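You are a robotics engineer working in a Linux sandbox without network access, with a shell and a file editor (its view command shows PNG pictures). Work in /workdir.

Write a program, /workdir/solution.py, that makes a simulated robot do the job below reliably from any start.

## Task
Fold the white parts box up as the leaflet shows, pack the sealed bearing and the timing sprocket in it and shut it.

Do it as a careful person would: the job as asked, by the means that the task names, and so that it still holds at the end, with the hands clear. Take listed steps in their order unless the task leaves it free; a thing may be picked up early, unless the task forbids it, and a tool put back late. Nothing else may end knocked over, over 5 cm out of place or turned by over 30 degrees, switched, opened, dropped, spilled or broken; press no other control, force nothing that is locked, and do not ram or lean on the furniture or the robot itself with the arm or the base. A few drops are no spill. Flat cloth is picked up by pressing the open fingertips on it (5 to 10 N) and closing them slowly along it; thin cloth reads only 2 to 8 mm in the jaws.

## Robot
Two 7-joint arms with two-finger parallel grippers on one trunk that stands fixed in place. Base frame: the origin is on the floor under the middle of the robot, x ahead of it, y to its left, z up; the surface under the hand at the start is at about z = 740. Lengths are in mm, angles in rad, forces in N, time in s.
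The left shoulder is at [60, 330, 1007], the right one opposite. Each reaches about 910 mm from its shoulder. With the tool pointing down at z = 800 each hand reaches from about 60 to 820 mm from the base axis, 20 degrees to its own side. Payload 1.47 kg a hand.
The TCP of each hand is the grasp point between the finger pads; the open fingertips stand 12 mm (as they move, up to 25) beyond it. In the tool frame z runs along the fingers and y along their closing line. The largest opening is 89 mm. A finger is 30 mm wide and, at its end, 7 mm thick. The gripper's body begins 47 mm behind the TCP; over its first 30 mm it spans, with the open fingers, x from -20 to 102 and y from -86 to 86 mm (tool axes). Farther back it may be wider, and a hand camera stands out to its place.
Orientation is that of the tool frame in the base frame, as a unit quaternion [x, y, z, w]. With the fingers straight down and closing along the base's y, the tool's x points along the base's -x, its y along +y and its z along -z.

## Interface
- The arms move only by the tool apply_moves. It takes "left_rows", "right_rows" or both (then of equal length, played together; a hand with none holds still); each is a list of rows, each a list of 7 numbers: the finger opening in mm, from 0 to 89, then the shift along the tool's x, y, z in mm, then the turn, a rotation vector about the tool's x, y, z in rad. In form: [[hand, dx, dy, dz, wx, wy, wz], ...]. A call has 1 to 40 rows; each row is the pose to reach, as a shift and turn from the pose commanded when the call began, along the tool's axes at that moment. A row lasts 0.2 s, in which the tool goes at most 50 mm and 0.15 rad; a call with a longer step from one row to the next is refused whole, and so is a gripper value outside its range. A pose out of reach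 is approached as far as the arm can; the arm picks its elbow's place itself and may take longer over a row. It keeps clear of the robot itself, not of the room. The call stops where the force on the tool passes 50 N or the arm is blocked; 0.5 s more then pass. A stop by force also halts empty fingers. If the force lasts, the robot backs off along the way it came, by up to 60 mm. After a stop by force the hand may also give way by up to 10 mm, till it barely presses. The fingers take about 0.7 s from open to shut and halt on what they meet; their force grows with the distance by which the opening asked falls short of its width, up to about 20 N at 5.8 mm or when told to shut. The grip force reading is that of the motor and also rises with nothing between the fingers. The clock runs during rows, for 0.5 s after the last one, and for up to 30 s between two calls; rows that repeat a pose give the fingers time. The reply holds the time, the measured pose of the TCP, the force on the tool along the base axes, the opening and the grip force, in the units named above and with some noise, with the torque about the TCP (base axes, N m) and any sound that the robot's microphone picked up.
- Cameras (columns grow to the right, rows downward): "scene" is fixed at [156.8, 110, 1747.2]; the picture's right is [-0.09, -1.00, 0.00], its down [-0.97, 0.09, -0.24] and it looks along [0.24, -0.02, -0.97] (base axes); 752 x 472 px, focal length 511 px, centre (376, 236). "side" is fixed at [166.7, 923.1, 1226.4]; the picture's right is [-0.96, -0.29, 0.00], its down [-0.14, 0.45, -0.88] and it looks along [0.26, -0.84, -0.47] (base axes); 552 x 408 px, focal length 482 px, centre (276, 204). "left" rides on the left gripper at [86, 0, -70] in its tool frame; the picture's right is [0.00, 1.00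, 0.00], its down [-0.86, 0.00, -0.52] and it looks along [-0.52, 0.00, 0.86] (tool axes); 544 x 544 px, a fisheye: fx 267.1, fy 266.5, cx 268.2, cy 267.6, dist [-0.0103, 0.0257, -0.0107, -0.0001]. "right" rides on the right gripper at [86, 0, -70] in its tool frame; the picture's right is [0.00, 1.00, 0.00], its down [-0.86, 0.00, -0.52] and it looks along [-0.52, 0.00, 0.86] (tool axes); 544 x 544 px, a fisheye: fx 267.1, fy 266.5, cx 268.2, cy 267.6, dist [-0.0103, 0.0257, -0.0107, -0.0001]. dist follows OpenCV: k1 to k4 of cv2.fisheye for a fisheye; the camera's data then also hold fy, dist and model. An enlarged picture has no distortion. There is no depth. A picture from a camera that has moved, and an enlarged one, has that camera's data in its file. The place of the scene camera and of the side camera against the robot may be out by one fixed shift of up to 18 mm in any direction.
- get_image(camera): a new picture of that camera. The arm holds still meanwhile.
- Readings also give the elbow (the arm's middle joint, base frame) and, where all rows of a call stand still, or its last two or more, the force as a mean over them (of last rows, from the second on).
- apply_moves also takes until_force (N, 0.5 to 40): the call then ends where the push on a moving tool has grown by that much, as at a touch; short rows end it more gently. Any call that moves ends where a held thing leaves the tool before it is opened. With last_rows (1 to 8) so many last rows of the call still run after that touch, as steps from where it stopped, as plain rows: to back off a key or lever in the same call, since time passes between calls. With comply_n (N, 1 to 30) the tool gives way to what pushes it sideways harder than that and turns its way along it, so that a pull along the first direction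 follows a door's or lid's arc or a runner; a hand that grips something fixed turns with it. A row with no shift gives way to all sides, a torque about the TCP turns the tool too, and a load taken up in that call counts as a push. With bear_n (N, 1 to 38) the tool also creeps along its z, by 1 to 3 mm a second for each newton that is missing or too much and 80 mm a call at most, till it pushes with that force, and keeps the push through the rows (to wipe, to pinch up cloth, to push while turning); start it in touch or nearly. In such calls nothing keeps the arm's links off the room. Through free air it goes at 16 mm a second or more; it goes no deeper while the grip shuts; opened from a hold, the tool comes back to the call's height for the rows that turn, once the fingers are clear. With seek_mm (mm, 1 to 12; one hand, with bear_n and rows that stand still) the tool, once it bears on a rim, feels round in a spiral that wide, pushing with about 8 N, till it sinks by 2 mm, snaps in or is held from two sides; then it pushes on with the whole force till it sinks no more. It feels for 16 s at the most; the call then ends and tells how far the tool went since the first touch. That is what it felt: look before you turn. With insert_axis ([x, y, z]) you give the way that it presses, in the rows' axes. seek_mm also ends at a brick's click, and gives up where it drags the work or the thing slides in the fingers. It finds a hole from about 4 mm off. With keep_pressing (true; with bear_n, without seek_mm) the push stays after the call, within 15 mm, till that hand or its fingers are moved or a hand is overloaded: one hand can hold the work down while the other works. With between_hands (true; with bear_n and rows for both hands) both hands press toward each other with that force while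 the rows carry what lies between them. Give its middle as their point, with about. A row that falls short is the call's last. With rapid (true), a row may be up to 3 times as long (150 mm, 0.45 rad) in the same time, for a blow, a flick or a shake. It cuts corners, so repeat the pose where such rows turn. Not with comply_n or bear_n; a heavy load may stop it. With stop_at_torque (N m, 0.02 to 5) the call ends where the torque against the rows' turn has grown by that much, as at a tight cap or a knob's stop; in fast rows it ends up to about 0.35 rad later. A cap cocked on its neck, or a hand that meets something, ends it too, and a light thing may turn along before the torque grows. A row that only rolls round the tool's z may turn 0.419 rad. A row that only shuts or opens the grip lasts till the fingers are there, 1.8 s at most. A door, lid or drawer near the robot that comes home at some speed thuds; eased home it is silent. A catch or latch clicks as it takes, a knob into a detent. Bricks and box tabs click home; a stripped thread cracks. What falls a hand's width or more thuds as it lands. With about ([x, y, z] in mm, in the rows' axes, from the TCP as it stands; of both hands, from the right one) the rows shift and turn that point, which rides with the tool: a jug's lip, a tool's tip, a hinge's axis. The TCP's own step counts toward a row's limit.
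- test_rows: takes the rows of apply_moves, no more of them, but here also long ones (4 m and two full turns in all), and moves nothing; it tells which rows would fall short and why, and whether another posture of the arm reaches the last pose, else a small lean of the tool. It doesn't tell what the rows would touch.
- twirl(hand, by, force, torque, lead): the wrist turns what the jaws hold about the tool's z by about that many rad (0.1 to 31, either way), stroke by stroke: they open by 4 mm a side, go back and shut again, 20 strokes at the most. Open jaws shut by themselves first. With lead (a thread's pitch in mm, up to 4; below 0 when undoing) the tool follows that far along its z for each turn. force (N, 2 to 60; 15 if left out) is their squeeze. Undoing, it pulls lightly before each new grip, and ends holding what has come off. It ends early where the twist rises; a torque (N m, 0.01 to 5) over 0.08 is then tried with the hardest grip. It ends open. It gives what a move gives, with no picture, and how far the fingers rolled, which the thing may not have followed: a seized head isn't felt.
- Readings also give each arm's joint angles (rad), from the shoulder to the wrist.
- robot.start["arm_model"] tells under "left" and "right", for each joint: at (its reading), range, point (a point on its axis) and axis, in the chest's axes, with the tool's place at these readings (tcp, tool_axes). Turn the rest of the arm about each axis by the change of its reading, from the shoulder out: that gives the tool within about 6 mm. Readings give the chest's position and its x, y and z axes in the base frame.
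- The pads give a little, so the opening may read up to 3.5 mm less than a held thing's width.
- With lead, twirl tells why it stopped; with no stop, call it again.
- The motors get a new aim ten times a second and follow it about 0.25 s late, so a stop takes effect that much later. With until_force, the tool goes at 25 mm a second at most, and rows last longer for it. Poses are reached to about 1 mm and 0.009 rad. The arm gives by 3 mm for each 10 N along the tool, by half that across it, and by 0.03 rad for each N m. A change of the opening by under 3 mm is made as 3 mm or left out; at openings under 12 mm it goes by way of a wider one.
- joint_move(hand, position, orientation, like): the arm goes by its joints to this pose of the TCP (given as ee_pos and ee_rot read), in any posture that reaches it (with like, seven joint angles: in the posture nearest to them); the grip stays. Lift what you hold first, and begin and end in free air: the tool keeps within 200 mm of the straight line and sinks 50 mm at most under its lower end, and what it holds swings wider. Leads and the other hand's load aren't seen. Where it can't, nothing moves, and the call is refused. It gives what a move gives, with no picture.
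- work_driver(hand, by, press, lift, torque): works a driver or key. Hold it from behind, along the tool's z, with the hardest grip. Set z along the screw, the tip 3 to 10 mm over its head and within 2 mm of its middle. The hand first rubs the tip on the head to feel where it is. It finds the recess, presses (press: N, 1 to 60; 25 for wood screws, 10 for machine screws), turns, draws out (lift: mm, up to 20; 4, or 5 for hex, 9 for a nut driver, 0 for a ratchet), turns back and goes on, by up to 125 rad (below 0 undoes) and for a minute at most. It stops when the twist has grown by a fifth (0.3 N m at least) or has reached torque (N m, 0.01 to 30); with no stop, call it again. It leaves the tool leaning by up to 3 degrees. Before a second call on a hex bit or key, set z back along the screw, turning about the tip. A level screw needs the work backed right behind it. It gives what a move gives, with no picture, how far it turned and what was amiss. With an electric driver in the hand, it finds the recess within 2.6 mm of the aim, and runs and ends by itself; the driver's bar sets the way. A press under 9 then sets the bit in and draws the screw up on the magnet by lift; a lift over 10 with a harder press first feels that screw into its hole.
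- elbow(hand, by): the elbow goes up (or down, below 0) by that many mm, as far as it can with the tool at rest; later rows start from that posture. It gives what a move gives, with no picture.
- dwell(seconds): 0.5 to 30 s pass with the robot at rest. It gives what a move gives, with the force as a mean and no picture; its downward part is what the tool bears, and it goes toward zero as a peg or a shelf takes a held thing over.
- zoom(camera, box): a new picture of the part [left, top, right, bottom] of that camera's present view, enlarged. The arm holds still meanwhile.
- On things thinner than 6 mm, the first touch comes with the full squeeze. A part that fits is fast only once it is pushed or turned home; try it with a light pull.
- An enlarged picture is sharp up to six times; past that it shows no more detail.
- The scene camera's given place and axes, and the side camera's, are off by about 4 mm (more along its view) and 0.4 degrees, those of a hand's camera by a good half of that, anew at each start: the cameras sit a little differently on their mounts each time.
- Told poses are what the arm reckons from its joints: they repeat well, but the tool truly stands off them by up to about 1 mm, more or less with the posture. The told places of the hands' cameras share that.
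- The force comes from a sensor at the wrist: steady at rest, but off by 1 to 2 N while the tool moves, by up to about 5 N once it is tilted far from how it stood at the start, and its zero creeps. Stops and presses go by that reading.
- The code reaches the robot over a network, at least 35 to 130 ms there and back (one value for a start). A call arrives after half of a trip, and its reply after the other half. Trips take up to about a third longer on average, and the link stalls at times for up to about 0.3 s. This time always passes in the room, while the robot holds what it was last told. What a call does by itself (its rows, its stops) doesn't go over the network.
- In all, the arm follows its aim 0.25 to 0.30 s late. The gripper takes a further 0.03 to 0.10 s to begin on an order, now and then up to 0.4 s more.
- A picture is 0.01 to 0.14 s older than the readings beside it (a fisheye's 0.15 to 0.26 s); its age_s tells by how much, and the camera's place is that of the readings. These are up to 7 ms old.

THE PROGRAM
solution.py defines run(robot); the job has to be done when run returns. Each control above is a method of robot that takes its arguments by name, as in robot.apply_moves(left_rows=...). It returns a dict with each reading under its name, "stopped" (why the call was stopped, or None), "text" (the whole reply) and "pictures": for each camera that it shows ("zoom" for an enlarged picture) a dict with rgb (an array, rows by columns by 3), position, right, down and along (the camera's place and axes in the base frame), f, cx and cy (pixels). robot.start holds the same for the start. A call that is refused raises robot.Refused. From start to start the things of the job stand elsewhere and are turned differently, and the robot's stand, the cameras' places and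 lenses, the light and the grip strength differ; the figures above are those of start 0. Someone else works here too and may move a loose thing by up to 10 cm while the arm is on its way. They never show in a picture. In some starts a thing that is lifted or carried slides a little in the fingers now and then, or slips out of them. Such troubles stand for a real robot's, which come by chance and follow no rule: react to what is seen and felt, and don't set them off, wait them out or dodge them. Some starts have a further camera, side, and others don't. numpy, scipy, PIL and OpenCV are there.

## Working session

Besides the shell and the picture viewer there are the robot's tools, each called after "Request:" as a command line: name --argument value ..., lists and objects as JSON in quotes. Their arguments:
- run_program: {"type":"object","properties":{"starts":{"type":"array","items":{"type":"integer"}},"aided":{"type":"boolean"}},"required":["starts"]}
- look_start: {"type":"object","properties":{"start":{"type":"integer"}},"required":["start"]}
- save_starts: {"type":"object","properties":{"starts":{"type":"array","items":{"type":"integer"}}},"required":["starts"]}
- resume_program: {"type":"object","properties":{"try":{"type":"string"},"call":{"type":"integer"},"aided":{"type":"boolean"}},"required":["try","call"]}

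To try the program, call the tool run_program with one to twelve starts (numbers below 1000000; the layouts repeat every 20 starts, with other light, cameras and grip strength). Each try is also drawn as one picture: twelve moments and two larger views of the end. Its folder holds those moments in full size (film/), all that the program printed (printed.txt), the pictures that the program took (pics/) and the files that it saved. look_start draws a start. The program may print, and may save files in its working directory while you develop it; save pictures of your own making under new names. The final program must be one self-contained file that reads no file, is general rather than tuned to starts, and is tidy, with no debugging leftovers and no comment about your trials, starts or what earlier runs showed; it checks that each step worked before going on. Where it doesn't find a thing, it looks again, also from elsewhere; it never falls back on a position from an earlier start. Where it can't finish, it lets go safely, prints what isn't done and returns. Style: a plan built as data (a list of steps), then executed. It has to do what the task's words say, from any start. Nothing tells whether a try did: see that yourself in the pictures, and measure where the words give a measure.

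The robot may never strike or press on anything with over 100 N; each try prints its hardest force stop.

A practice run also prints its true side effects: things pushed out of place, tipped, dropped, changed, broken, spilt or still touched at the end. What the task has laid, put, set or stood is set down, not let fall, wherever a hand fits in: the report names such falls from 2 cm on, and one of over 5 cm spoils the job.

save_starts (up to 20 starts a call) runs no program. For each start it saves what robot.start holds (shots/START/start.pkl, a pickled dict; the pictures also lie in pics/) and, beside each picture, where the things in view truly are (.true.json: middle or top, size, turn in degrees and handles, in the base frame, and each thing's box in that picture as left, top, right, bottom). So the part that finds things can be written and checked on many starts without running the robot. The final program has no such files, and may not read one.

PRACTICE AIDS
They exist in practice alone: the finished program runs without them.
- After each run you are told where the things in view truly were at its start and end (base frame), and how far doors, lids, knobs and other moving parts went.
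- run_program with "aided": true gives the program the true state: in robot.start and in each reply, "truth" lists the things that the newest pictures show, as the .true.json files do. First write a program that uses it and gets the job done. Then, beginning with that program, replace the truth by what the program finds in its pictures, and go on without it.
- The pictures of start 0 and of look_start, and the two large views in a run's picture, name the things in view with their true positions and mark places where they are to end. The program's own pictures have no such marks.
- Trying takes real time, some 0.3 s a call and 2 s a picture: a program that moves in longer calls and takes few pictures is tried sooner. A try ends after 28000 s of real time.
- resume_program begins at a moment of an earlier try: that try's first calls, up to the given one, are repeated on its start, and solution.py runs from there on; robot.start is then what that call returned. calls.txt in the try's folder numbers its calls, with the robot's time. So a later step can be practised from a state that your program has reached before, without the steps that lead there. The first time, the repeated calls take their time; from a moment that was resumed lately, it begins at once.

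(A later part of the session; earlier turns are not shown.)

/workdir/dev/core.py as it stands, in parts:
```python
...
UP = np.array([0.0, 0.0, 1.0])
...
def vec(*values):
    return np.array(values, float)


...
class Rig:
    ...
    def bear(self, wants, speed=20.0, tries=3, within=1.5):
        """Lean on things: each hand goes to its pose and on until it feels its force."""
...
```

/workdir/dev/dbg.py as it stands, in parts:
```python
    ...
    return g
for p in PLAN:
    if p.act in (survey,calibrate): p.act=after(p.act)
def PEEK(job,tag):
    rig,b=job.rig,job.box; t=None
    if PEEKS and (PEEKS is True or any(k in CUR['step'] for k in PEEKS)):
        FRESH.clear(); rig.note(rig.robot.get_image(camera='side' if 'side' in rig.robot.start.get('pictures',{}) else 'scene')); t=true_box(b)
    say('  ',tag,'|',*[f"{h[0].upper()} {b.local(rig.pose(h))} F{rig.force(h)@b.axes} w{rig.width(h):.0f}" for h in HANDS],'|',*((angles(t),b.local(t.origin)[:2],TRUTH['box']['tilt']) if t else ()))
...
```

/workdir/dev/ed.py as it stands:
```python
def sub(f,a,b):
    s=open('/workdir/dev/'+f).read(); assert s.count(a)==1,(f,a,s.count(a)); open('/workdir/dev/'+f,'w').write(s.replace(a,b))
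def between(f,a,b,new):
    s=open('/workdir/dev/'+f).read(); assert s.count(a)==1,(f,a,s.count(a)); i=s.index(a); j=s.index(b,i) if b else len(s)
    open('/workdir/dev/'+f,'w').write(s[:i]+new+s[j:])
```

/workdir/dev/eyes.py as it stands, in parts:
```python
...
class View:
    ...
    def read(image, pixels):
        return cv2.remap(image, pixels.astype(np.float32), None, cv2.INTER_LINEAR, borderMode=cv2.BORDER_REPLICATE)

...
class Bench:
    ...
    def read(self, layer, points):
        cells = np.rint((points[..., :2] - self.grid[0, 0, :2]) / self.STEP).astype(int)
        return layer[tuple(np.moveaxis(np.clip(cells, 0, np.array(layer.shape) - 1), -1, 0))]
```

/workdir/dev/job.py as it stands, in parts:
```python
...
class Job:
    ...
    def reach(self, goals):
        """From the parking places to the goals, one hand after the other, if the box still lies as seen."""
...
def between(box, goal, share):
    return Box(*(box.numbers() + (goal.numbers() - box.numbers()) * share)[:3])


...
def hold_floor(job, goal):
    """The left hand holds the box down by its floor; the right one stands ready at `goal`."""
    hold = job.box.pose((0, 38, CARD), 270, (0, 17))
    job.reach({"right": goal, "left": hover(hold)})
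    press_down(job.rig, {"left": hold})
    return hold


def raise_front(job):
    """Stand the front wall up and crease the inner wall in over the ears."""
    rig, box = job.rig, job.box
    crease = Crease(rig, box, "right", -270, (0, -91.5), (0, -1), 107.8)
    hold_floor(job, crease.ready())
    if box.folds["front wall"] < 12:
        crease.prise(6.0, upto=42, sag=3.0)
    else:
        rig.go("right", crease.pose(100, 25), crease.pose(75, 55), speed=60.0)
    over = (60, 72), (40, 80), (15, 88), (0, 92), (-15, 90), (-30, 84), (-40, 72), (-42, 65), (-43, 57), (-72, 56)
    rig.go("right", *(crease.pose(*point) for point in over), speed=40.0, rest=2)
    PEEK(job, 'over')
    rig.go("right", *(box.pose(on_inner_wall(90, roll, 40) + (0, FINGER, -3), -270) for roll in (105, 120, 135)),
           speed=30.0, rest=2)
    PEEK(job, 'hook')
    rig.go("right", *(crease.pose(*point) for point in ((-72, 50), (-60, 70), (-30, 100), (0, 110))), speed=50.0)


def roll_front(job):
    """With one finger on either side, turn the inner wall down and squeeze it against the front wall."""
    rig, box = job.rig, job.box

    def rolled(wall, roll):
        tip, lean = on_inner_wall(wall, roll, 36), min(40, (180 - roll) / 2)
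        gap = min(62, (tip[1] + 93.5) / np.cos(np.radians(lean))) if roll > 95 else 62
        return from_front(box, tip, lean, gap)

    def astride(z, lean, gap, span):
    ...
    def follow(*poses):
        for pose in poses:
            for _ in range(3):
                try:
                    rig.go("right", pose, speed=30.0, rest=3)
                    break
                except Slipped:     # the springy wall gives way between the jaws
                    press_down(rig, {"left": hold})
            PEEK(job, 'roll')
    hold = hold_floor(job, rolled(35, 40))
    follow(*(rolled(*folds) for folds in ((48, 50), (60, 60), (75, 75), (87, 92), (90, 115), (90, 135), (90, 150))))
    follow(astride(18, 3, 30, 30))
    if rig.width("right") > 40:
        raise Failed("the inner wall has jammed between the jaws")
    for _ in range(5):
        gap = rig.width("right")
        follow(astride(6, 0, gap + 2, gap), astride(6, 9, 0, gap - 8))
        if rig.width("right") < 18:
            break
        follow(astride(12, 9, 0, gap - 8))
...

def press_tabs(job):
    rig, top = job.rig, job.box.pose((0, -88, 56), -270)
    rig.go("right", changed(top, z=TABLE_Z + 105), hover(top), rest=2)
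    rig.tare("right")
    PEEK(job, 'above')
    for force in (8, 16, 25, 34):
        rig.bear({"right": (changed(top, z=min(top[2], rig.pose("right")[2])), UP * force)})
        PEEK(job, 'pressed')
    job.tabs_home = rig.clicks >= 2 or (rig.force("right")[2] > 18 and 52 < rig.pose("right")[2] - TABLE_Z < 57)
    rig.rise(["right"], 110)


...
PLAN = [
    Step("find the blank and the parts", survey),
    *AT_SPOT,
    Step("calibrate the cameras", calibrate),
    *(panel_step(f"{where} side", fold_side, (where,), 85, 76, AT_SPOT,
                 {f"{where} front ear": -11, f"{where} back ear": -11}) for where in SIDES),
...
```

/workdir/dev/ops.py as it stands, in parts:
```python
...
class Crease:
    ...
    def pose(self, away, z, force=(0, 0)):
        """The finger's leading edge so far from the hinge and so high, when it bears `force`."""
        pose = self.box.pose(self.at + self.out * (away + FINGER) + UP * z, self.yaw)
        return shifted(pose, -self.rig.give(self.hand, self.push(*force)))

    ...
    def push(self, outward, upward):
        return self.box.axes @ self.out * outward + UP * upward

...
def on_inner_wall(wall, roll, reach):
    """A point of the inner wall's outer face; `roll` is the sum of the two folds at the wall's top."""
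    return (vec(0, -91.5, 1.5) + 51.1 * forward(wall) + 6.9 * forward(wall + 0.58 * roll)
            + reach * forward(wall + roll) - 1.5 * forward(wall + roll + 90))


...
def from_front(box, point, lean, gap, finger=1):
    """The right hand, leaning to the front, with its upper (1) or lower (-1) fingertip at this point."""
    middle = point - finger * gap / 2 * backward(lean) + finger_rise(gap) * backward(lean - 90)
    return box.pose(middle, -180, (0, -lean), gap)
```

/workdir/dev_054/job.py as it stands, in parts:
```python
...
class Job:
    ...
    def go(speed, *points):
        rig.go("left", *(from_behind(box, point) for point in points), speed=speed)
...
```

Request:
resume_program --try "074_start80" --call 295 --aided true

```text
start 80: the program ran to its end; ended at 706 s after 156 calls; force stops 0; side effects: none; picture: runs/075_start80/film.png
truly, at the start (base frame, mm): white parts box middle [485.0, 130.0, 741.0], turned 24.0 degrees; sealed bearing middle [465.0, -147.0, 749.0], turned -23.0 degrees; white parts box inside top [484.0, 132.0, 743.0], turned 24.0 degrees; timing sprocket middle [294.0, -72.0, 750.0], turned 38.0 degrees; white parts box left front ear middle [429.0, -22.0, 741.0], turned to -0.0 degrees (shut 90.0, open 0.0); white parts box inner wall middle [555.0, -30.0, 741.0], turned to 0.0 degrees (shut 90.0, open 0.0); white parts box wall top middle [544.0, -4.0, 741.0], turned to -0.0 degrees (shut 90.0, open 0.0); white parts box back wall middle [438.0, 238.0, 741.0], turned to -0.0 degrees (shut 90.0, open 0.0); white parts box front wall middle [532.0, 23.0, 741.0], turned to -0.0 degrees (shut 90.0, open 0.0); white parts box right back ear middle [540.0, 282.0, 741.0], turned to 0.0 degrees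 (shut 90.0, open 0.0); white parts box lid middle [393.0, 340.0, 741.0], turned to 0.0 degrees (shut 90.0, open 0.0); white parts box right side middle [588.0, 175.0, 741.0], turned to 0.0 degrees (shut 90.0, open 0.0); white parts box left back ear middle [335.0, 192.0, 741.0], turned to 0.0 degrees (shut 90.0, open 0.0); white parts box left side middle [382.0, 85.0, 741.0], turned to 0.0 degrees (shut 90.0, open 0.0); white parts box right lid wing middle [485.0, 384.0, 741.0], turned to 0.0 degrees (shut 90.0, open 0.0); white parts box left lid wing middle [298.0, 302.0, 741.0], turned to 0.0 degrees (shut 90.0, open 0.0)
truly, at the end (base frame, mm): white parts box middle [453.0, 18.0, 742.0], turned 2.0 degrees; sealed bearing middle [525.0, -269.0, 749.0], turned -24.0 degrees; white parts box inside top [453.0, 20.0, 743.0], turned 2.0 degrees; timing sprocket middle [267.0, -183.0, 750.0], turned 37.0 degrees; white parts box inner wall middle [456.0, -87.0, 804.0], turned to 69.8 degrees (shut 90.0, open 0.0); white parts box wall top middle [456.0, -106.0, 785.0], turned to 20.5 degrees (shut 90.0, open 0.0); white parts box left front ear middle [396.0, -73.0, 769.0], turned to 88.5 degrees (shut 90.0, open 0.0); white parts box front wall middle [456.0, -90.0, 762.0], turned to 51.6 degrees (shut 90.0, open 0.0); white parts box left lid wing middle [344.0, 248.0, 742.0], turned to 0.0 degrees (shut 90.0, open 0.0); white parts box lid flap middle [443.0, 355.0, 742.0], turned to 0.0 degrees (shut 90.0, open 0.0); white parts box left side middle [364.0, 15.0, 767.0], turned to 85.7 degrees (shut 90.0, open 0.0); white parts box lid middle [446.0, 247.0, 741.0], turned to -0.0 degrees (shut 90.0, open 0.0); white parts box right front ear middle [515.0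, -68.0, 770.0], turned to 90.0 degrees (shut 90.0, open 0.0); white parts box left back ear middle [390.0, 104.0, 769.0], turned to 90.3 degrees (shut 90.0, open 0.0); white parts box right lid wing middle [548.0, 253.0, 742.0], turned to 0.0 degrees (shut 90.0, open 0.0); white parts box back wall middle [449.0, 135.0, 742.0], turned to -0.0 degrees (shut 90.0, open 0.0)
truly, parts that move: white parts box left front ear turns from 90 (shut) to 0 (open) degrees: -0 at the start, -22.4 to 169.7 on the way, 88.5 at the end; white parts box inner wall turns from 90 (shut) to 0 (open) degrees: 0 at the start, 0 to 118.9 on the way, 69.8 at the end; white parts box wall top turns from 90 (shut) to 0 (open) degrees: -0 at the start, -0 to 68.5 on the way, 20.5 at the end; white parts box back wall turns from 90 (shut) to 0 (open) degrees: -0 at the start, -0.2 to -0 on the way, -0 at the end; white parts box front wall turns from 90 (shut) to 0 (open) degrees: -0 at the start, -0 to 91.1 on the way, 51.6 at the end; white parts box right back ear turns from 90 (shut) to 0 (open) degrees: 0 at the start, -17.6 to 169.4 on the way, 88.4 at the end; white parts box lid turns from 90 (shut) to 0 (open) degrees: 0 at the start, 0 to 0.1 on the way, -0 at the end; white parts box right side turns from 90 (shut) to 0 (open) degrees: 0 at the start, 0 to 142.5 on the way, 84.7 at the end
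TROUBLE roll the inner wall down till its tabs click : the inner wall has jammed between the jaws
TROUBLE roll the inner wall down till its tabs click : the inner wall has jammed between the jaws
Could not roll the inner wall down till its tabs click: the inner wall has jammed between the jaws.
Not done: roll the inner wall down till its tabs click
```

```bash
cd /workdir/dev; grep -v bear ../runs/075_start80/log.txt | sed -E 's/Eb-[=?][0-9]+ Eb\+[=?][0-9]+ //; s/ +/ /g; s/\[ /[/g; s/L \[[^]]*\] F\[[^]]*\] w0 //' | cut -c1-170 | head -42
```

```text
== roll the inner wall down till its tabs click t=517 call=295
 confirm 0.91 moved 0.4
 roll | R [0. -145.6 59.4] F[-0.1 -0.1 -0.3] w62 | S-=86 S+=85 Ef-=88 Ef+=89 F=50 T=36 I=32 W+?1 [0.2 0.9] 0
 roll | R [-0. -121.2 62. ] F[0.1 -0.2 0.2] w62 | S-=86 S+=85 Ef-=88 Ef+=89 F=55 T=36 I=32 W+?1 [0.2 0.9] 0
 roll | R [-0.5 -92.5 54.1] F[0.1 -0.2 0. ] w62 | S-=86 S+=85 Ef-=88 Ef+=89 F=70 T=43 I=37 W+?1 [-0. 0.9] 0
 roll | R [0.1 -74.8 36.9] F[0.2 -0.3 1.4] w62 | S-=86 S+=85 Ef-=88 Ef+=89 F=80 T=51 I=44 W+?1 [-0. 0.9] 0
 roll | R [-0.1 -72.1 28.2] F[-1.5 -1.2 3.9] w49 | S-=86 S+=86 Ef-=89 Ef+=89 F=83 T=57 I=59 W+?1 [-0. 0.9] 0
 roll | R [0. -75.8 23.3] F[-1.3 -1.4 3.4] w36 | S-=87 S+=87 Ef-=89 Ef+=89 F=87 T=65 I=70 W+?1 [-0. 0.9] 0
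 MSG stopped in row 3 (right hand): the held thing left the tool; the commanded pose is now the measured one
 FAIL right [-0.2 -78.3 21.8] [456.8 -63.3 761.8 -177.9 0.4 -15.2 29.2] [-0.8 1.1 2.2] [0.9 0.3 -0.4 2.3 0.7 0.5 -0.1]
 roll | R [0.1 -80. 20.2] F[-0.6 -1.4 4. ] w27 | S-=87 S+=87 Ef-=89 Ef+=89 F=88 T=65 I=87 W+?1 [0.1 0.3] 0
 roll | R [-0.1 -78.4 17.4] F[-2.8 1.5 1.2] w30 | S-=87 S+=87 Ef-=89 Ef+=89 F=88 T=64 I=86 W+?1 [0.1 0.3] 0
 roll | R [0.5 -78.4 4.7] F[-1.2 1.5 0.4] w33 | S-=87 S+=87 Ef-=89 Ef+=89 F=88 T=62 I=90 W+?1 [0.1 0.3] 0
 roll | R [-0.2 -85.8 3.1] F[-1.8 -2.4 -0.1] w14 | S-=88 S+=88 Ef-=90 Ef+=90 F=90 T=65 I=115 W+?1 [-0.1 0.5] 0
 roll | R [-0.2 -87.6 3.4] F[-2.3 2.1 -0.2] w9 | S-=88 S+=88 Ef-=90 Ef+=90 F=90 T=64 I=116 W+?1 [-0.2 0.7] 0
 roll | R [0.6 -87.4 4.6] F[-0.2 1.1 0.5] w14 | S-=88 S+=88 Ef-=90 Ef+=90 F=90 T=62 I=114 W+?1 [-0.4 0.7] 0
 roll | R [-0.4 -87.5 13.7] F[-1.8 2.3 -1.4] w14 | S-=88 S+=88 Ef-=90 Ef+=90 F=90 T=60 I=116 W+?1 [-0.4 0.7] 0
 roll | R [-0.3 -87.6 13.7] F[-1.4 2.7 -0.3] w9 | S-=88 S+=88 Ef-=90 Ef+=90 F=90 T=61 I=119 W+?1 [-0.4 0.7] 0
 roll | R [-0.3 -87.6 13.7] F[-12.5 -3.5 24.2] w9 | S-=88 S+=88 Ef-=90 Ef+=90 F=90 T=61 I=119 W+?1 [-0.4 0.7] 0
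 above | R [0.1 -89.8 65.2] F[0. 0. 0.] w0 | S-=86 S+=85 Ef-=88 Ef+=88 F=50 T=37 I=73 W+?1 [-0.4 0.7] 0
 pressed | R [-0.7 -89.7 54.9] F[1.2 -0.1 6.9] w0 | S-=90 S+=90 Ef-=89 Ef+=90 F=48 T=39 I=84 W+?1 [-0.4 0.7] 0
 pressed | R [-0.4 -89.7 54.4] F[0.6 0.2 14.1] w0 | S-=90 S+=90 Ef-=89 Ef+=90 F=48 T=39 I=84 W+?1 [-0.4 0.7] 0
 pressed | R [-0.4 -89.7 54.1] F[1.8 1. 23. ] w0 | S-=90 S+=90 Ef-=91 Ef+=92 F=48 T=39 I=85 W+?1 [-0.6 0.7] 0
 pressed | R [-0.9 -89.8 53.7] F[3.9 2.1 28.9] w0 | S-=90 S+=90 Ef-=92 Ef+=94 F=47 T=38 I=85 W+?1 [-0.6 0.7] 0
 true [453.3 16.1 1.8] S-=86 S+=85 Ef-=88 Ef+=90 F=47 T=36 I=70 b[62.8 -287.2 9. ] s[-192.4 -193.2 10. ] tilt 0
 seen [452.9 15.7 1.7] S-=87 S+=84 Ef-=89 Ef+=89 F=46 T=44 I=53 W+=1 agree 0.86
 VISION ERR [-0.3 -0.4 -0.1] {'T': 8, 'I': -17}
 parts b[62.2 -287.2] s[-194.2 -194.7] []
 confirm 0.92 moved 0.5
 roll | R [-0.2 -144.7 59.5] F[-0.4 0.1 -0.3] w62 | S-=86 S+=85 Ef-=88 Ef+=90 F=47 T=36 I=70 W+?1 [0.3 0.5] 0
 roll | R [-0.1 -121.1 62.3] F[-0.2 0.4 0. ] w62 | S-=86 S+=85 Ef-=88 Ef+=90 F=47 T=36 I=70 W+?1 [0.3 0.5] 0
 roll | R [-0.7 -92.9 53.5] F[-0.4 0.2 -0.1] w62 | S-=86 S+=85 Ef-=88 Ef+=90 F=54 T=36 I=70 W+?1 [0.3 0.5] 0
 roll | R [-0.3 -74.4 36.1] F[-0.1 -2.3 -0.5] w62 | S-=86 S+=85 Ef-=88 Ef+=90 F=64 T=36 I=70 W+?1 [0.3 0.5] 0
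 roll | R [0.2 -74.9 28.4] F[-2.6 -5.6 4.5] w51 | S-=90 S+=90 Ef-=92 Ef+=93 F=70 T=35 I=84 W+?1 [0.3 0.9] 0
 roll | R [0.3 -75.4 25.6] F[-2.3 -3.4 6.6] w47 | S-=90 S+=91 Ef-=89 Ef+=90 F=72 T=17 I=104 W+?1 [0.3 0.9] 0
 roll | R [0.5 -75.3 23.3] F[-0.6 2.7 5.1] w45 | S-=90 S+=91 Ef-=89 Ef+=90 F=74 T=13 I=109 W+?1 [0.3 1.1] 0
 roll | R [0.2 -76.7 19.7] F[-1. 2.2 2.3] w46 | S-=90 S+=92 Ef-=89 Ef+=95 F=79 T=8 I=115 W+?1 [0.1 0.9] 0
TROUBLE roll the inner wall down till its tabs click : the inner wall has jammed between the jaws
 true [453.1 16.7 1.8] S-=86 S+?89 Ef-=88 Ef+=90 F=52 T=23 I=70 b[62.9 -287.8 9. ] s[-192.3 -193.8 10. ] tilt 0
 seen [452.6 16.3 1.7] S-=87 S+=84 Ef-=89 Ef+=89 F=49 T=38 I=57 W+=1 agree 0.94
 VISION ERR [-0.5 -0.4 -0.1] {'T': 15, 'I': -13}
 parts b[62.5 -287.7] s[-194.4 -195.6] []
```

```bash
cd /workdir/dev; python3 - <<'E'
from ed import *
s=open('job.py').read()
i=s.index('def roll_front'); j=s.index('def press_tabs')
open('x6.py','w').write('\n'+s[i:j].replace('def roll_front','def old_roll')+'''
for p in PLAN:
    if p.act is roll_front: p.act=lambda job:(roll_front if job.attempt else old_roll)(job)
''')
sub('job.py','''    def rolled(wall, roll):
        tip, lean = on_inner_wall(wall, roll, 36), min(40, (180 - roll) / 2)
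        gap = min(62, (tip[1] + 93.5) / np.cos(np.radians(lean))) if roll > 95 else 62
        return from_front(box, tip, lean, gap)
''','''    def wide(wall, roll):
        return from_front(box, on_inner_wall(wall, roll, 36), 40, 62)

    def upright(tip, lean):
        """The upper fingertip on the inner wall, while the lower one holds the front wall square."""
        return from_front(box, tip, lean, (tip[1] + 93.5) / np.cos(np.radians(lean)))
''')
sub('job.py','''    hold = hold_floor(job, rolled(35, 40))
    follow(*(rolled(*folds) for folds in ((48, 50), (60, 60), (75, 75), (87, 92), (90, 115), (90, 135), (90, 150))))
''','''    hold = hold_floor(job, wide(35, 40))
    follow(wide(48, 50), wide(60, 60), wide(75, 75), upright(vec(0, -68, 61), 40))
    follow(upright(vec(0, -78, 56), 40), upright(vec(0, -78, 49), 40))     # sets the upper one of the two creases
    follow(*(upright(on_inner_wall(90, roll, 36), (180 - roll) / 2) for roll in (115, 135, 150)))
''')
E
./mk -r 074_start80 'roll the inner' "PEEKS=True" "UNTIL='roll the inner wall down till its tabs click'" "ATTEMPTS=2"
```

```text
074_start80 roll the inner wall down till its tabs click call 295
```

Request:
resume_program --try "074_start80" --call 295 --aided true

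```text
start 80: the program ran to its end; ended at 694 s after 156 calls; force stops 0; side effects: none; picture: runs/076_start80/film.png
truly, at the start (base frame, mm): white parts box middle [485.0, 130.0, 741.0], turned 24.0 degrees; sealed bearing middle [465.0, -147.0, 749.0], turned -23.0 degrees; white parts box inside top [484.0, 132.0, 743.0], turned 24.0 degrees; timing sprocket middle [294.0, -72.0, 750.0], turned 38.0 degrees; white parts box left front ear middle [429.0, -22.0, 741.0], turned to -0.0 degrees (shut 90.0, open 0.0); white parts box inner wall middle [555.0, -30.0, 741.0], turned to 0.0 degrees (shut 90.0, open 0.0); white parts box wall top middle [544.0, -4.0, 741.0], turned to -0.0 degrees (shut 90.0, open 0.0); white parts box back wall middle [438.0, 238.0, 741.0], turned to -0.0 degrees (shut 90.0, open 0.0); white parts box front wall middle [532.0, 23.0, 741.0], turned to -0.0 degrees (shut 90.0, open 0.0); white parts box right back ear middle [540.0, 282.0, 741.0], turned to 0.0 degrees (shut 90.0, open 0.0); white parts box lid middle [393.0, 340.0, 741.0], turned to 0.0 degrees (shut 90.0, open 0.0); white parts box right side middle [588.0, 175.0, 741.0], turned to 0.0 degrees (shut 90.0, open 0.0); white parts box left back ear middle [335.0, 192.0, 741.0], turned to 0.0 degrees (shut 90.0, open 0.0); white parts box left side middle [382.0, 85.0, 741.0], turned to 0.0 degrees (shut 90.0, open 0.0); white parts box right lid wing middle [485.0, 384.0, 741.0], turned to 0.0 degrees (shut 90.0, open 0.0); white parts box left lid wing middle [298.0, 302.0, 741.0], turned to 0.0 degrees (shut 90.0, open 0.0)
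truly, at the end (base frame, mm): white parts box middle [452.0, 17.0, 742.0], turned 2.0 degrees; sealed bearing middle [525.0, -269.0, 749.0], turned -24.0 degrees; white parts box inside top [452.0, 19.0, 743.0], turned 2.0 degrees; timing sprocket middle [267.0, -183.0, 750.0], turned 37.0 degrees; white parts box inner wall middle [456.0, -87.0, 796.0], turned to 71.1 degrees (shut 90.0, open 0.0); white parts box wall top middle [456.0, -109.0, 782.0], turned to 37.1 degrees (shut 90.0, open 0.0); white parts box left front ear middle [396.0, -74.0, 769.0], turned to 88.5 degrees (shut 90.0, open 0.0); white parts box front wall middle [456.0, -92.0, 760.0], turned to 47.1 degrees (shut 90.0, open 0.0); white parts box left lid wing middle [342.0, 246.0, 742.0], turned to 0.0 degrees (shut 90.0, open 0.0); white parts box lid flap middle [440.0, 354.0, 742.0], turned to 0.0 degrees (shut 90.0, open 0.0); white parts box left side middle [364.0, 14.0, 767.0], turned to 85.7 degrees (shut 90.0, open 0.0); white parts box lid middle [444.0, 246.0, 741.0], turned to -0.0 degrees (shut 90.0, open 0.0); white parts box right front ear middle [515.0, -69.0, 770.0], turned to 90.0 degrees (shut 90.0, open 0.0); white parts box left back ear middle [389.0, 103.0, 769.0], turned to 90.3 degrees (shut 90.0, open 0.0); white parts box right lid wing middle [546.0, 253.0, 742.0], turned to 0.0 degrees (shut 90.0, open 0.0); white parts box back wall middle [448.0, 134.0, 742.0], turned to -0.0 degrees (shut 90.0, open 0.0)
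truly, parts that move: white parts box left front ear turns from 90 (shut) to 0 (open) degrees: -0 at the start, -0 to 94 on the way, 88.5 at the end; white parts box inner wall turns from 90 (shut) to 0 (open) degrees: 0 at the start, 0 to 120.5 on the way, 71.1 at the end; white parts box wall top turns from 90 (shut) to 0 (open) degrees: -0 at the start, -0 to 66.7 on the way, 37.1 at the end; white parts box back wall turns from 90 (shut) to 0 (open) degrees: -0 at the start, -0 to -0 on the way, -0 at the end; white parts box front wall turns from 90 (shut) to 0 (open) degrees: -0 at the start, -0 to 90.6 on the way, 47.1 at the end; white parts box right back ear turns from 90 (shut) to 0 (open) degrees: 0 at the start, 0 to 88.4 on the way, 88.4 at the end; white parts box lid turns from 90 (shut) to 0 (open) degrees: 0 at the start, 0 to 0 on the way, -0 at the end; white parts box right side turns from 90 (shut) to 0 (open) degrees: 0 at the start, 0 to 90.4 on the way, 84.7 at the end
Could not roll the inner wall down till its tabs click: its check does not hold.
Not done: roll the inner wall down till its tabs click
```

```bash
cd /workdir/dev; cat > rg <<'E'
#!/bin/bash
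grep -v bear /workdir/runs/$1*/log.txt | sed -E 's/Eb-[=?][0-9]+ Eb\+[=?][0-9]+ //; s/ +/ /g; s/\[ /[/g; s/L \[[^]]*\] F\[[^]]*\] w0 //; s/W\+\?1 //' | cut -c1-150
E
chmod +x rg; ./rg 076 | head -40
```

```text
== roll the inner wall down till its tabs click t=517 call=295
 confirm 0.90 moved 0.4
 roll | R [0.1 -145.2 59.7] F[-0.1 -0.2 -0.2] w62 | S-=86 S+=85 Ef-=88 Ef+=89 F=50 T=36 I=32 [0.2 0.9] 0
 roll | R [-0.2 -121.3 62. ] F[-0. -0.3 0.2] w62 | S-=86 S+=85 Ef-=88 Ef+=89 F=55 T=36 I=32 [0.2 0.9] 0
 roll | R [0.4 -92.3 53.6] F[0.2 -0.4 -0.1] w62 | S-=86 S+=85 Ef-=88 Ef+=89 F=69 T=43 I=38 [0.2 0.9] 0
 roll | R [-0.5 -81.1 50.9] F[-1.3 -1.7 -0.1] w34 | S-=86 S+=85 Ef-=89 Ef+=89 F=86 T=44 I=39 [-0. 0.9] 0
 roll | R [0.2 -85.5 52. ] F[-1.2 -0.2 2.4] w20 | S-=86 S+=85 Ef-=89 Ef+=90 F=88 T=46 I=41 [-0. 0.9] 0
 roll | R [0.5 -85. 47.9] F[-2.4 -0.5 7. ] w21 | S-=86 S+=85 Ef-=90 Ef+=91 F=88 T=58 I=45 [-0. 0.9] 0
 roll | R [0.6 -71.6 28.4] F[-0.1 -0.5 2.5] w50 | S-=86 S+=85 Ef-=94 Ef+=95 F=91 T=58 I=52 [-0. 1.1] 0
 roll | R [0.3 -74.8 24.6] F[-0.2 0.3 2.8] w38 | S-=87 S+=87 Ef-=90 Ef+=90 F=88 T=66 I=65 [-0. 1.1] 0
 MSG stopped in row 4 (right hand): the held thing left the tool; the commanded pose is now the measured one
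 FAIL right [0. -78.1 21.8] [457.1 -63.1 761.8 -178. 0.3 -15.5 29.2] [-0.2 0. 0.7] [0.9 0.3 -0.4 2.3 0.7 0.5 -0.1]
 roll | R [0.5 -78.2 20.8] F[-1.1 0.2 3.7] w30 | S-=87 S+=87 Ef-=89 Ef+=89 F=88 T=67 I=80 [0.2 0.9] 0
 roll | R [0. -78. 18.3] F[-1.3 -1. 3. ] w30 | S-=87 S+=87 Ef-=89 Ef+=89 F=88 T=66 I=84 [0.2 0.9] 0
 roll | R [0.3 -77.4 5.8] F[-1.8 1.6 0.4] w33 | S-=87 S+=87 Ef-=89 Ef+=89 F=88 T=65 I=87 [0.2 0.9] 0
 roll | R [0.5 -84.8 5.4] F[-1. -3.5 1.4] w15 | S-=88 S+=88 Ef-=90 Ef+=90 F=90 T=64 I=111 [0.2 0.9] 0
 roll | R [0.5 -87.5 4.9] F[-0.2 -0.6 -0.1] w9 | S-=88 S+=88 Ef-=90 Ef+=90 F=90 T=65 I=115 [-0. 0.9] 0
 roll | R [0.1 -86.5 5.1] F[-0.9 1.2 0.8] w14 | S-=88 S+=88 Ef-=90 Ef+=90 F=90 T=64 I=112 [-0. 0.9] 0
 roll | R [0.3 -86.2 14.6] F[-1.6 2. -0.6] w15 | S-=88 S+=88 Ef-=90 Ef+=90 F=90 T=61 I=112 [-0. 0.9] 0
 roll | R [0.4 -87.4 14.5] F[-1.2 -0.2 0.4] w9 | S-=88 S+=88 Ef-=90 Ef+=90 F=90 T=62 I=118 [-0. 0.9] 0
 roll | R [0.5 -87.3 14.5] F[-11.1 -6.3 24.7] w9 | S-=88 S+=88 Ef-=90 Ef+=90 F=90 T=62 I=117 [-0. 0.9] 0
 above | R [0.1 -88.3 65.7] F[0. 0. 0.] w0 | S-=86 S+=85 Ef-=88 Ef+=87 F=51 T=38 I=71 [-0.2 0.9] 0
 pressed | R [-0.6 -87.7 55.5] F[1.6 1.3 5.6] w0 | S-=89 S+=89 Ef-=88 Ef+=89 F=49 T=40 I=82 [-0.2 0.9] 0
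 pressed | R [-0.7 -88.3 54.4] F[0.8 0.9 13.7] w0 | S-=90 S+=90 Ef-=88 Ef+=89 F=48 T=40 I=83 [-0.2 0.9] 0
 pressed | R [-0.8 -88.3 54.2] F[3. 2. 20.8] w0 | S-=90 S+=90 Ef-=89 Ef+=90 F=48 T=40 I=84 [-0.4 0.9] 0
 pressed | R [-0.9 -88.3 53.8] F[4. 2.5 28.6] w0 | S-=90 S+=90 Ef-=91 Ef+=92 F=48 T=38 I=85 [-0.4 0.9] 0
 true [453.8 16.1 1.8] S-=86 S+=85 Ef-=88 Ef+=90 F=48 T=37 I=69 b[62.3 -287.2 9. ] s[-192.9 -193.2 10. ] tilt 0
 seen [453.4 15.6 1.8] S-=86 S+=84 Ef-=89 Ef+=89 F=47 T=43 I=53 W+=1 agree 0.85
 VISION ERR [-0.4 -0.5 0. ] {'T': 6, 'I': -16}
 parts b[61. -287.2] s[-194.8 -194.2] []
 confirm 0.90 moved 0.7
 roll | R [-0.5 -145.2 59.6] F[-0.3 0.8 -0.4] w62 | S-=86 S+=85 Ef-=88 Ef+=90 F=48 T=37 I=69 [0. 0.6] 0
 roll | R [-0.5 -120.6 62. ] F[-0.2 0.3 -0.5] w62 | S-=86 S+=85 Ef-=88 Ef+=90 F=48 T=37 I=69 [0. 0.6] 0
 roll | R [-1.1 -92.1 53.5] F[-0.2 0.6 -0.4] w62 | S-=86 S+=85 Ef-=88 Ef+=90 F=54 T=37 I=69 [-0.2 0.8] 0
 roll | R [-0.1 -81.6 50.8] F[0.6 -1.9 0.2] w34 | S-=86 S+=85 Ef-=89 Ef+=90 F=86 T=37 I=69 [-0.2 1. ] 0
 roll | R [-0.2 -86.6 50.3] F[-1.5 -0.5 -0.7] w21 | S-=86 S+=85 Ef-=89 Ef+=90 F=86 T=37 I=69 [-0.2 1.2] 0
 roll | R [0.8 -86.3 45. ] F[0.7 -1.5 2.7] w20 | S-=86 S+=85 Ef-=89 Ef+=89 F=86 T=42 I=82 [-0.2 1.2] 0
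 roll | R [-0. -72. 27.9] F[-0.5 -1.2 1.1] w50 | S-=86 S+=87 Ef-=89 Ef+=89 F=80 T=40 I=79 [-0.4 1.2] 0
 roll | R [-0.5 -75.3 23.1] F[-1. 0.6 1.1] w37 | S-=88 S+=88 Ef-=89 Ef+=89 F=85 T=43 I=93 [-0.4 1.2] 0
 roll | R [-0.5 -79.1 20.1] F[-0.1 1.7 0.7] w30 | S-=88 S+=88 Ef-=89 Ef+=89 F=88 T=50 I=99 [-0.4 1.2] 0
```

```bash
cd /workdir/dev; python3 - <<'E'
from ed import *
sub('job.py','''    hold = hold_floor(job, wide(35, 40))
    follow(wide(48, 50), wide(60, 60), wide(75, 75), upright(vec(0, -68, 61), 40))
    follow(upright(vec(0, -78, 56), 40), upright(vec(0, -78, 49), 40))     # sets the upper one of the two creases
''','''    hold = hold_floor(job, box.pose((0, -170, 30), -180))
    flatten_top(rig, box)
    follow(wide(35, 40), wide(48, 50), wide(60, 60), wide(75, 75), upright(vec(0, -68, 61), 40))
''')
sub('job.py','''def roll_front(job):''','''def flatten_top(rig, box):
    """Push the front wall upright and press on its top: both creases there must be set for the tabs to reach."""
    def at(y, z, lean=0):
        return box.pose((0, y, z), -180, (0, lean))
    rig.go("right", at(-106, 42), at(-99, 54), speed=40.0)
    PEEK(CUR['job'], 'up')
    rig.go("right", at(-85, 55.5, 8), speed=15.0, rest=2)
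    PEEK(CUR['job'], 'on')
    rig.bear({"right": (at(-85, 54, 8), UP * 22)}, within=4.0)
    PEEK(CUR['job'], 'flat')
    rig.go("right", at(-85, 60, 8), at(-110, 100), at(-160, 100), speed=60.0)


def roll_front(job):''')
E
./mk -r 074_start80 'roll the inner' "PEEKS=True" "UNTIL='roll the inner wall down till its tabs click'" "ATTEMPTS=2" x6.py
```

```text
074_start80 roll the inner wall down till its tabs click call 295
```

Request:
resume_program --try "074_start80" --call 295 --aided true

```text
start 80: the program ran to its end; ended at 712 s after 164 calls; force stops 0; side effects: none; picture: runs/077_start80/film.png
truly, at the start (base frame, mm): white parts box middle [485.0, 130.0, 741.0], turned 24.0 degrees; sealed bearing middle [465.0, -147.0, 749.0], turned -23.0 degrees; white parts box inside top [484.0, 132.0, 743.0], turned 24.0 degrees; timing sprocket middle [294.0, -72.0, 750.0], turned 38.0 degrees; white parts box left front ear middle [429.0, -22.0, 741.0], turned to -0.0 degrees (shut 90.0, open 0.0); white parts box inner wall middle [555.0, -30.0, 741.0], turned to 0.0 degrees (shut 90.0, open 0.0); white parts box wall top middle [544.0, -4.0, 741.0], turned to -0.0 degrees (shut 90.0, open 0.0); white parts box back wall middle [438.0, 238.0, 741.0], turned to -0.0 degrees (shut 90.0, open 0.0); white parts box front wall middle [532.0, 23.0, 741.0], turned to -0.0 degrees (shut 90.0, open 0.0); white parts box right back ear middle [540.0, 282.0, 741.0], turned to 0.0 degrees (shut 90.0, open 0.0); white parts box lid middle [393.0, 340.0, 741.0], turned to 0.0 degrees (shut 90.0, open 0.0); white parts box right side middle [588.0, 175.0, 741.0], turned to 0.0 degrees (shut 90.0, open 0.0); white parts box left back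 ear middle [335.0, 192.0, 741.0], turned to 0.0 degrees (shut 90.0, open 0.0); white parts box left side middle [382.0, 85.0, 741.0], turned to 0.0 degrees (shut 90.0, open 0.0); white parts box right lid wing middle [485.0, 384.0, 741.0], turned to 0.0 degrees (shut 90.0, open 0.0); white parts box left lid wing middle [298.0, 302.0, 741.0], turned to 0.0 degrees (shut 90.0, open 0.0)
truly, at the end (base frame, mm): white parts box middle [453.0, 17.0, 742.0], turned 2.0 degrees; sealed bearing middle [525.0, -269.0, 749.0], turned -24.0 degrees; white parts box inside top [453.0, 19.0, 743.0], turned 2.0 degrees; timing sprocket middle [267.0, -183.0, 750.0], turned 37.0 degrees; white parts box inner wall middle [456.0, -83.0, 798.0], turned to 71.5 degrees (shut 90.0, open 0.0); white parts box wall top middle [457.0, -106.0, 785.0], turned to 35.2 degrees (shut 90.0, open 0.0); white parts box left front ear middle [396.0, -74.0, 769.0], turned to 88.5 degrees (shut 90.0, open 0.0); white parts box front wall middle [456.0, -91.0, 762.0], turned to 51.5 degrees (shut 90.0, open 0.0); white parts box left lid wing middle [343.0, 246.0, 742.0], turned to 0.0 degrees (shut 90.0, open 0.0); white parts box lid flap middle [441.0, 354.0, 742.0], turned to 0.0 degrees (shut 90.0, open 0.0); white parts box left side middle [364.0, 14.0, 767.0], turned to 85.7 degrees (shut 90.0, open 0.0); white parts box lid middle [445.0, 246.0, 741.0], turned to 0.0 degrees (shut 90.0, open 0.0); white parts box right front ear middle [515.0, -69.0, 770.0], turned to 90.0 degrees (shut 90.0, open 0.0); white parts box left back ear middle [390.0, 103.0, 769.0], turned to 90.3 degrees (shut 90.0, open 0.0); white parts box right lid wing middle [547.0, 253.0, 742.0], turned to 0.0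 degrees (shut 90.0, open 0.0); white parts box back wall middle [449.0, 134.0, 741.0], turned to -0.0 degrees (shut 90.0, open 0.0)
truly, parts that move: white parts box left front ear turns from 90 (shut) to 0 (open) degrees: -0 at the start, -0 to 103.6 on the way, 88.5 at the end; white parts box inner wall turns from 90 (shut) to 0 (open) degrees: 0 at the start, 0 to 121 on the way, 71.5 at the end; white parts box wall top turns from 90 (shut) to 0 (open) degrees: -0 at the start, -0 to 66.6 on the way, 35.2 at the end; white parts box back wall turns from 90 (shut) to 0 (open) degrees: -0 at the start, -0 to 0.1 on the way, -0 at the end; white parts box front wall turns from 90 (shut) to 0 (open) degrees: -0 at the start, -0 to 91.3 on the way, 51.5 at the end; white parts box right back ear turns from 90 (shut) to 0 (open) degrees: 0 at the start, 0 to 88.4 on the way, 88.4 at the end; white parts box lid turns from 90 (shut) to 0 (open) degrees: 0 at the start, 0 to 0 on the way, 0 at the end; white parts box right side turns from 90 (shut) to 0 (open) degrees: 0 at the start, 0 to 90.4 on the way, 84.7 at the end
Could not roll the inner wall down till its tabs click: its check does not hold.
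Not done: roll the inner wall down till its tabs click
```

```bash
cd /workdir/dev; ./rg 077 | sed -n '/parts/,$p' | head -40
```

```text
 parts b[60.7 -287.3] s[-195.1 -193.8] []
 confirm 0.91 moved 0.8
 up | R [-0.2 -99.8 54.5] F[-1.2 -1. 1.9] w0 | S-=86 S+=85 Ef-=89 Ef+=90 F=86 T=37 I=69 [0.3 0.6] 0
 on | R [0.3 -92.4 55.1] F[-1. -10.4 3.8] w0 | S-=85 S+=84 Ef-=103 Ef+=100 F=91 T=42 I=64 [0.4 1.4] 0
 flat | R [-0.2 -95.6 51.4] F[-2.1 -0.5 23.2] w0 | S-=85 S+=85 Ef-=103 Ef+=100 F=91 T=46 I=58 [0.4 1.6] 0
 roll | R [-0. -169.5 47.4] F[0. 1. 0.] w62 | S-=85 S+=84 Ef-=89 Ef+=90 F=52 T=37 I=60 [0.2 1.8] 0
 roll | R [-0.6 -145.4 58.8] F[-0.1 0.9 -0.3] w62 | S-=85 S+=84 Ef-=88 Ef+=90 F=52 T=37 I=60 [0.2 1.8] 0
 roll | R [-0.2 -121.2 61.1] F[0.1 0.4 -0.1] w62 | S-=85 S+=84 Ef-=88 Ef+=90 F=52 T=37 I=60 [-0. 1.8] 0
 roll | R [-0.1 -93. 52.6] F[0.1 0.6 -0.3] w62 | S-=85 S+=84 Ef-=88 Ef+=90 F=52 T=37 I=60 [-0. 1.8] 0
 roll | R [-0. -81.7 50.3] F[0.4 -1.1 0.8] w34 | S-=85 S+=84 Ef-=89 Ef+=90 F=83 T=37 I=61 [-0. 1.8] 0
 roll | R [0.1 -71.5 26.9] F[-0.6 1.2 1.1] w50 | S-=86 S+=87 Ef-=88 Ef+=92 F=82 T=40 I=80 [-0. 1.8] 0
 MSG stopped in row 4 (right hand): the held thing left the tool; the commanded pose is now the measured one
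 FAIL right [0. -75.4 23. ] [455.8 -59.7 763. -178. 0.7 -22.8 38.2] [-0.2 1. 0.8] [0.5 0.3 -0. 2.3 0.8 0.5 -0.3]
 roll | R [-0.1 -75.7 22.5] F[-1.1 2.5 1.3] w38 | S-=88 S+=88 Ef-=89 Ef+=89 F=85 T=43 I=92 [0.2 1.2] 0
 roll | R [-0.2 -79.6 18.8] F[0.2 1.7 0.4] w28 | S-=88 S+=88 Ef-=89 Ef+=89 F=88 T=48 I=103 [0.2 1.2] 0
 roll | R [0. -78.1 17.3] F[0.3 0.3 -0.8] w29 | S-=88 S+=88 Ef-=89 Ef+=89 F=88 T=51 I=101 [0.2 1.2] 0
 roll | R [-0.3 -78.2 5.5] F[-0.4 2.6 -0.3] w32 | S-=88 S+=88 Ef-=89 Ef+=89 F=88 T=52 I=101 [0.2 1.2] 0
 roll | R [-0. -84.8 4.3] F[0.2 -3.1 -1.3] w14 | S-=88 S+=88 Ef-=90 Ef+=90 F=90 T=56 I=121 [0.2 1. ] 0
 roll | R [-0.2 -87. 4.4] F[0.3 -2.5 -0.1] w9 | S-=88 S+=88 Ef-=90 Ef+=90 F=90 T=60 I=120 [-0. 1.2] 0
 roll | R [0. -85.5 5.9] F[-1.5 1.2 0.8] w12 | S-=88 S+=88 Ef-=90 Ef+=90 F=90 T=58 I=118 [-0. 1.2] 0
 roll | R [-0.1 -86.4 14.2] F[-0.8 2.8 -1.5] w12 | S-=88 S+=88 Ef-=90 Ef+=90 F=90 T=57 I=120 [-0. 1.2] 0
 roll | R [-0.1 -86.9 14.1] F[-1.5 2. -0.3] w9 | S-=88 S+=88 Ef-=90 Ef+=90 F=90 T=59 I=121 [-0. 1.2] 0
 roll | R [-0.1 -86.9 14. ] F[-10. -3.9 20.6] w9 | S-=88 S+=88 Ef-=90 Ef+=90 F=90 T=60 I=120 [-0. 1.2] 0
 above | R [-0.2 -88.1 66. ] F[0. 0. 0.] w0 | S-=86 S+=85 Ef-=87 Ef+=87 F=52 T=37 I=72 [-0. 1.2] 0
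 pressed | R [-1.3 -87.5 54.4] F[0.7 0.4 7.2] w0 | S-=90 S+=90 Ef-=88 Ef+=90 F=51 T=38 I=84 [-0.2 1.2] 0
 pressed | R [-1.4 -87.4 54. ] F[2.6 0.7 14.3] w0 | S-=90 S+=90 Ef-=89 Ef+=90 F=51 T=38 I=84 [-0.2 1.2] 0
 pressed | R [-1.2 -87.3 53.4] F[3.6 1.2 21.7] w0 | S-=90 S+=90 Ef-=90 Ef+=92 F=51 T=38 I=85 [-0.4 1.2] 0
 pressed | R [-1.3 -87.2 53.1] F[2.2 1.8 31.2] w0 | S-=90 S+=90 Ef-=94 Ef+=95 F=52 T=34 I=88 [-0.4 1.2] 0
 true [452.6 16.9 1.8] S-=86 S+?89 Ef-=88 Ef+=90 F=52 T=35 I=72 b[63.4 -288. 9. ] s[-191.8 -194. 10. ] tilt 0
 seen [452.1 16.4 1.8] S-=87 S+=84 Ef-=89 Ef+=89 F=51 T=55 I=52 W+=1 agree 0.93
 VISION ERR [-0.5 -0.5 0. ] {'T': 20, 'I': -19}
 parts b[62.7 -287.8] s[-193.5 -194.8] []
END t= 712.1
```

```bash
cd /workdir/dev; python3 - <<'E'
from ed import *
between('job.py','def flatten_top','def roll_front','')
sub('job.py','''    hold = hold_floor(job, box.pose((0, -170, 30), -180))
    flatten_top(rig, box)
    follow(wide(35, 40), wide(48, 50),''','''    hold = hold_floor(job, wide(35, 40))
    follow(wide(48, 50),''')
sub('job.py','''    over = (60, 72), (40, 80), (15, 88), (0, 92), (-15, 90), (-30, 84), (-40, 72), (-42, 65), (-43, 57), (-72, 56)
    rig.go("right", *(crease.pose(*point) for point in over), speed=40.0, rest=2)
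    PEEK(job, 'over')
''','''    over = (56, 64), (36, 72), (15, 77), (0, 80), (-10, 78), (-19, 72), (-25, 64), (-28, 57)
    rig.go("right", *(crease.pose(*point) for point in over), speed=40.0, rest=2)
    PEEK(job, 'top')
    flat = box.pose((0, -76, 53), -270, (0, 8))     # the tabs reach their slots only if the upper crease is well set
    rig.bear({"right": (flat, crease.push(3, 22))}, within=4.0)
    PEEK(job, 'flat')
    rig.go("right", crease.pose(-32, 56), crease.pose(-72, 56), speed=40.0, rest=2)
    PEEK(job, 'over')
''')
E
./mk -r 074_start80 'raise the front' "PEEKS=True" "UNTIL='roll the inner wall down till its tabs click'" "ATTEMPTS=2"
```

```text
074_start80 raise the front wall call 257
```

Request:
resume_program --try "074_start80" --call 257 --aided true

```text
start 80: the program ran to its end; ended at 601 s after 117 calls; force stops 0; side effects: none; picture: runs/078_start80/film.png
truly, at the start (base frame, mm): white parts box middle [485.0, 130.0, 741.0], turned 24.0 degrees; sealed bearing middle [465.0, -147.0, 749.0], turned -23.0 degrees; white parts box inside top [484.0, 132.0, 743.0], turned 24.0 degrees; timing sprocket middle [294.0, -72.0, 750.0], turned 38.0 degrees; white parts box left front ear middle [429.0, -22.0, 741.0], turned to -0.0 degrees (shut 90.0, open 0.0); white parts box inner wall middle [555.0, -30.0, 741.0], turned to 0.0 degrees (shut 90.0, open 0.0); white parts box wall top middle [544.0, -4.0, 741.0], turned to -0.0 degrees (shut 90.0, open 0.0); white parts box back wall middle [438.0, 238.0, 741.0], turned to -0.0 degrees (shut 90.0, open 0.0); white parts box front wall middle [532.0, 23.0, 741.0], turned to -0.0 degrees (shut 90.0, open 0.0); white parts box right back ear middle [540.0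, 282.0, 741.0], turned to 0.0 degrees (shut 90.0, open 0.0); white parts box lid middle [393.0, 340.0, 741.0], turned to 0.0 degrees (shut 90.0, open 0.0); white parts box right side middle [588.0, 175.0, 741.0], turned to 0.0 degrees (shut 90.0, open 0.0); white parts box left back ear middle [335.0, 192.0, 741.0], turned to 0.0 degrees (shut 90.0, open 0.0); white parts box left side middle [382.0, 85.0, 741.0], turned to 0.0 degrees (shut 90.0, open 0.0); white parts box right lid wing middle [485.0, 384.0, 741.0], turned to 0.0 degrees (shut 90.0, open 0.0); white parts box left lid wing middle [298.0, 302.0, 741.0], turned to 0.0 degrees (shut 90.0, open 0.0)
truly, at the end (base frame, mm): white parts box middle [453.0, 16.0, 742.0], turned 2.0 degrees; sealed bearing middle [525.0, -269.0, 749.0], turned -24.0 degrees; white parts box inside top [453.0, 18.0, 743.0], turned 2.0 degrees; timing sprocket middle [267.0, -183.0, 750.0], turned 37.0 degrees; white parts box wall top middle [457.0, -73.0, 793.0], turned to 89.5 degrees (shut 90.0, open 0.0); white parts box left front ear middle [399.0, -75.0, 767.0], turned to 89.6 degrees (shut 90.0, open 0.0); white parts box front wall middle [457.0, -76.0, 767.0], turned to 89.4 degrees (shut 90.0, open 0.0); white parts box inner wall middle [456.0, -69.0, 767.0], turned to 89.7 degrees (shut 90.0, open 0.0); white parts box left lid wing middle [343.0, 245.0, 742.0], turned to 0.1 degrees (shut 90.0, open 0.0); white parts box lid flap middle [441.0, 352.0, 742.0], turned to 0.0 degrees (shut 90.0, open 0.0); white parts box left side middle [367.0, 13.0, 767.0], turned to 89.4 degrees (shut 90.0, open 0.0); white parts box lid middle [445.0, 245.0, 741.0], turned to -0.0 degrees (shut 90.0, open 0.0); white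 parts box right front ear middle [514.0, -70.0, 767.0], turned to 89.6 degrees (shut 90.0, open 0.0); white parts box left back ear middle [392.0, 102.0, 767.0], turned to 90.3 degrees (shut 90.0, open 0.0); white parts box right lid wing middle [547.0, 252.0, 742.0], turned to 0.0 degrees (shut 90.0, open 0.0); white parts box right side middle [540.0, 19.0, 767.0], turned to 89.2 degrees (shut 90.0, open 0.0)
truly, parts that move: white parts box left front ear turns from 90 (shut) to 0 (open) degrees: -0 at the start, -22.4 to 169.7 on the way, 89.6 at the end; white parts box inner wall turns from 90 (shut) to 0 (open) degrees: 0 at the start, 0 to 109.1 on the way, 89.7 at the end; white parts box wall top turns from 90 (shut) to 0 (open) degrees: -0 at the start, -0 to 98.3 on the way, 89.5 at the end; white parts box back wall turns from 90 (shut) to 0 (open) degrees: -0 at the start, -0.2 to -0 on the way, 0 at the end; white parts box front wall turns from 90 (shut) to 0 (open) degrees: -0 at the start, -0 to 90.9 on the way, 89.4 at the end; white parts box right back ear turns from 90 (shut) to 0 (open) degrees: 0 at the start, -17.6 to 169.4 on the way, 88.4 at the end; white parts box lid turns from 90 (shut) to 0 (open) degrees: 0 at the start, 0 to 0.1 on the way, -0 at the end; white parts box right side turns from 90 (shut) to 0 (open) degrees: 0 at the start, 0 to 142.5 on the way, 89.2 at the end
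The box is folded, packed and shut.
```

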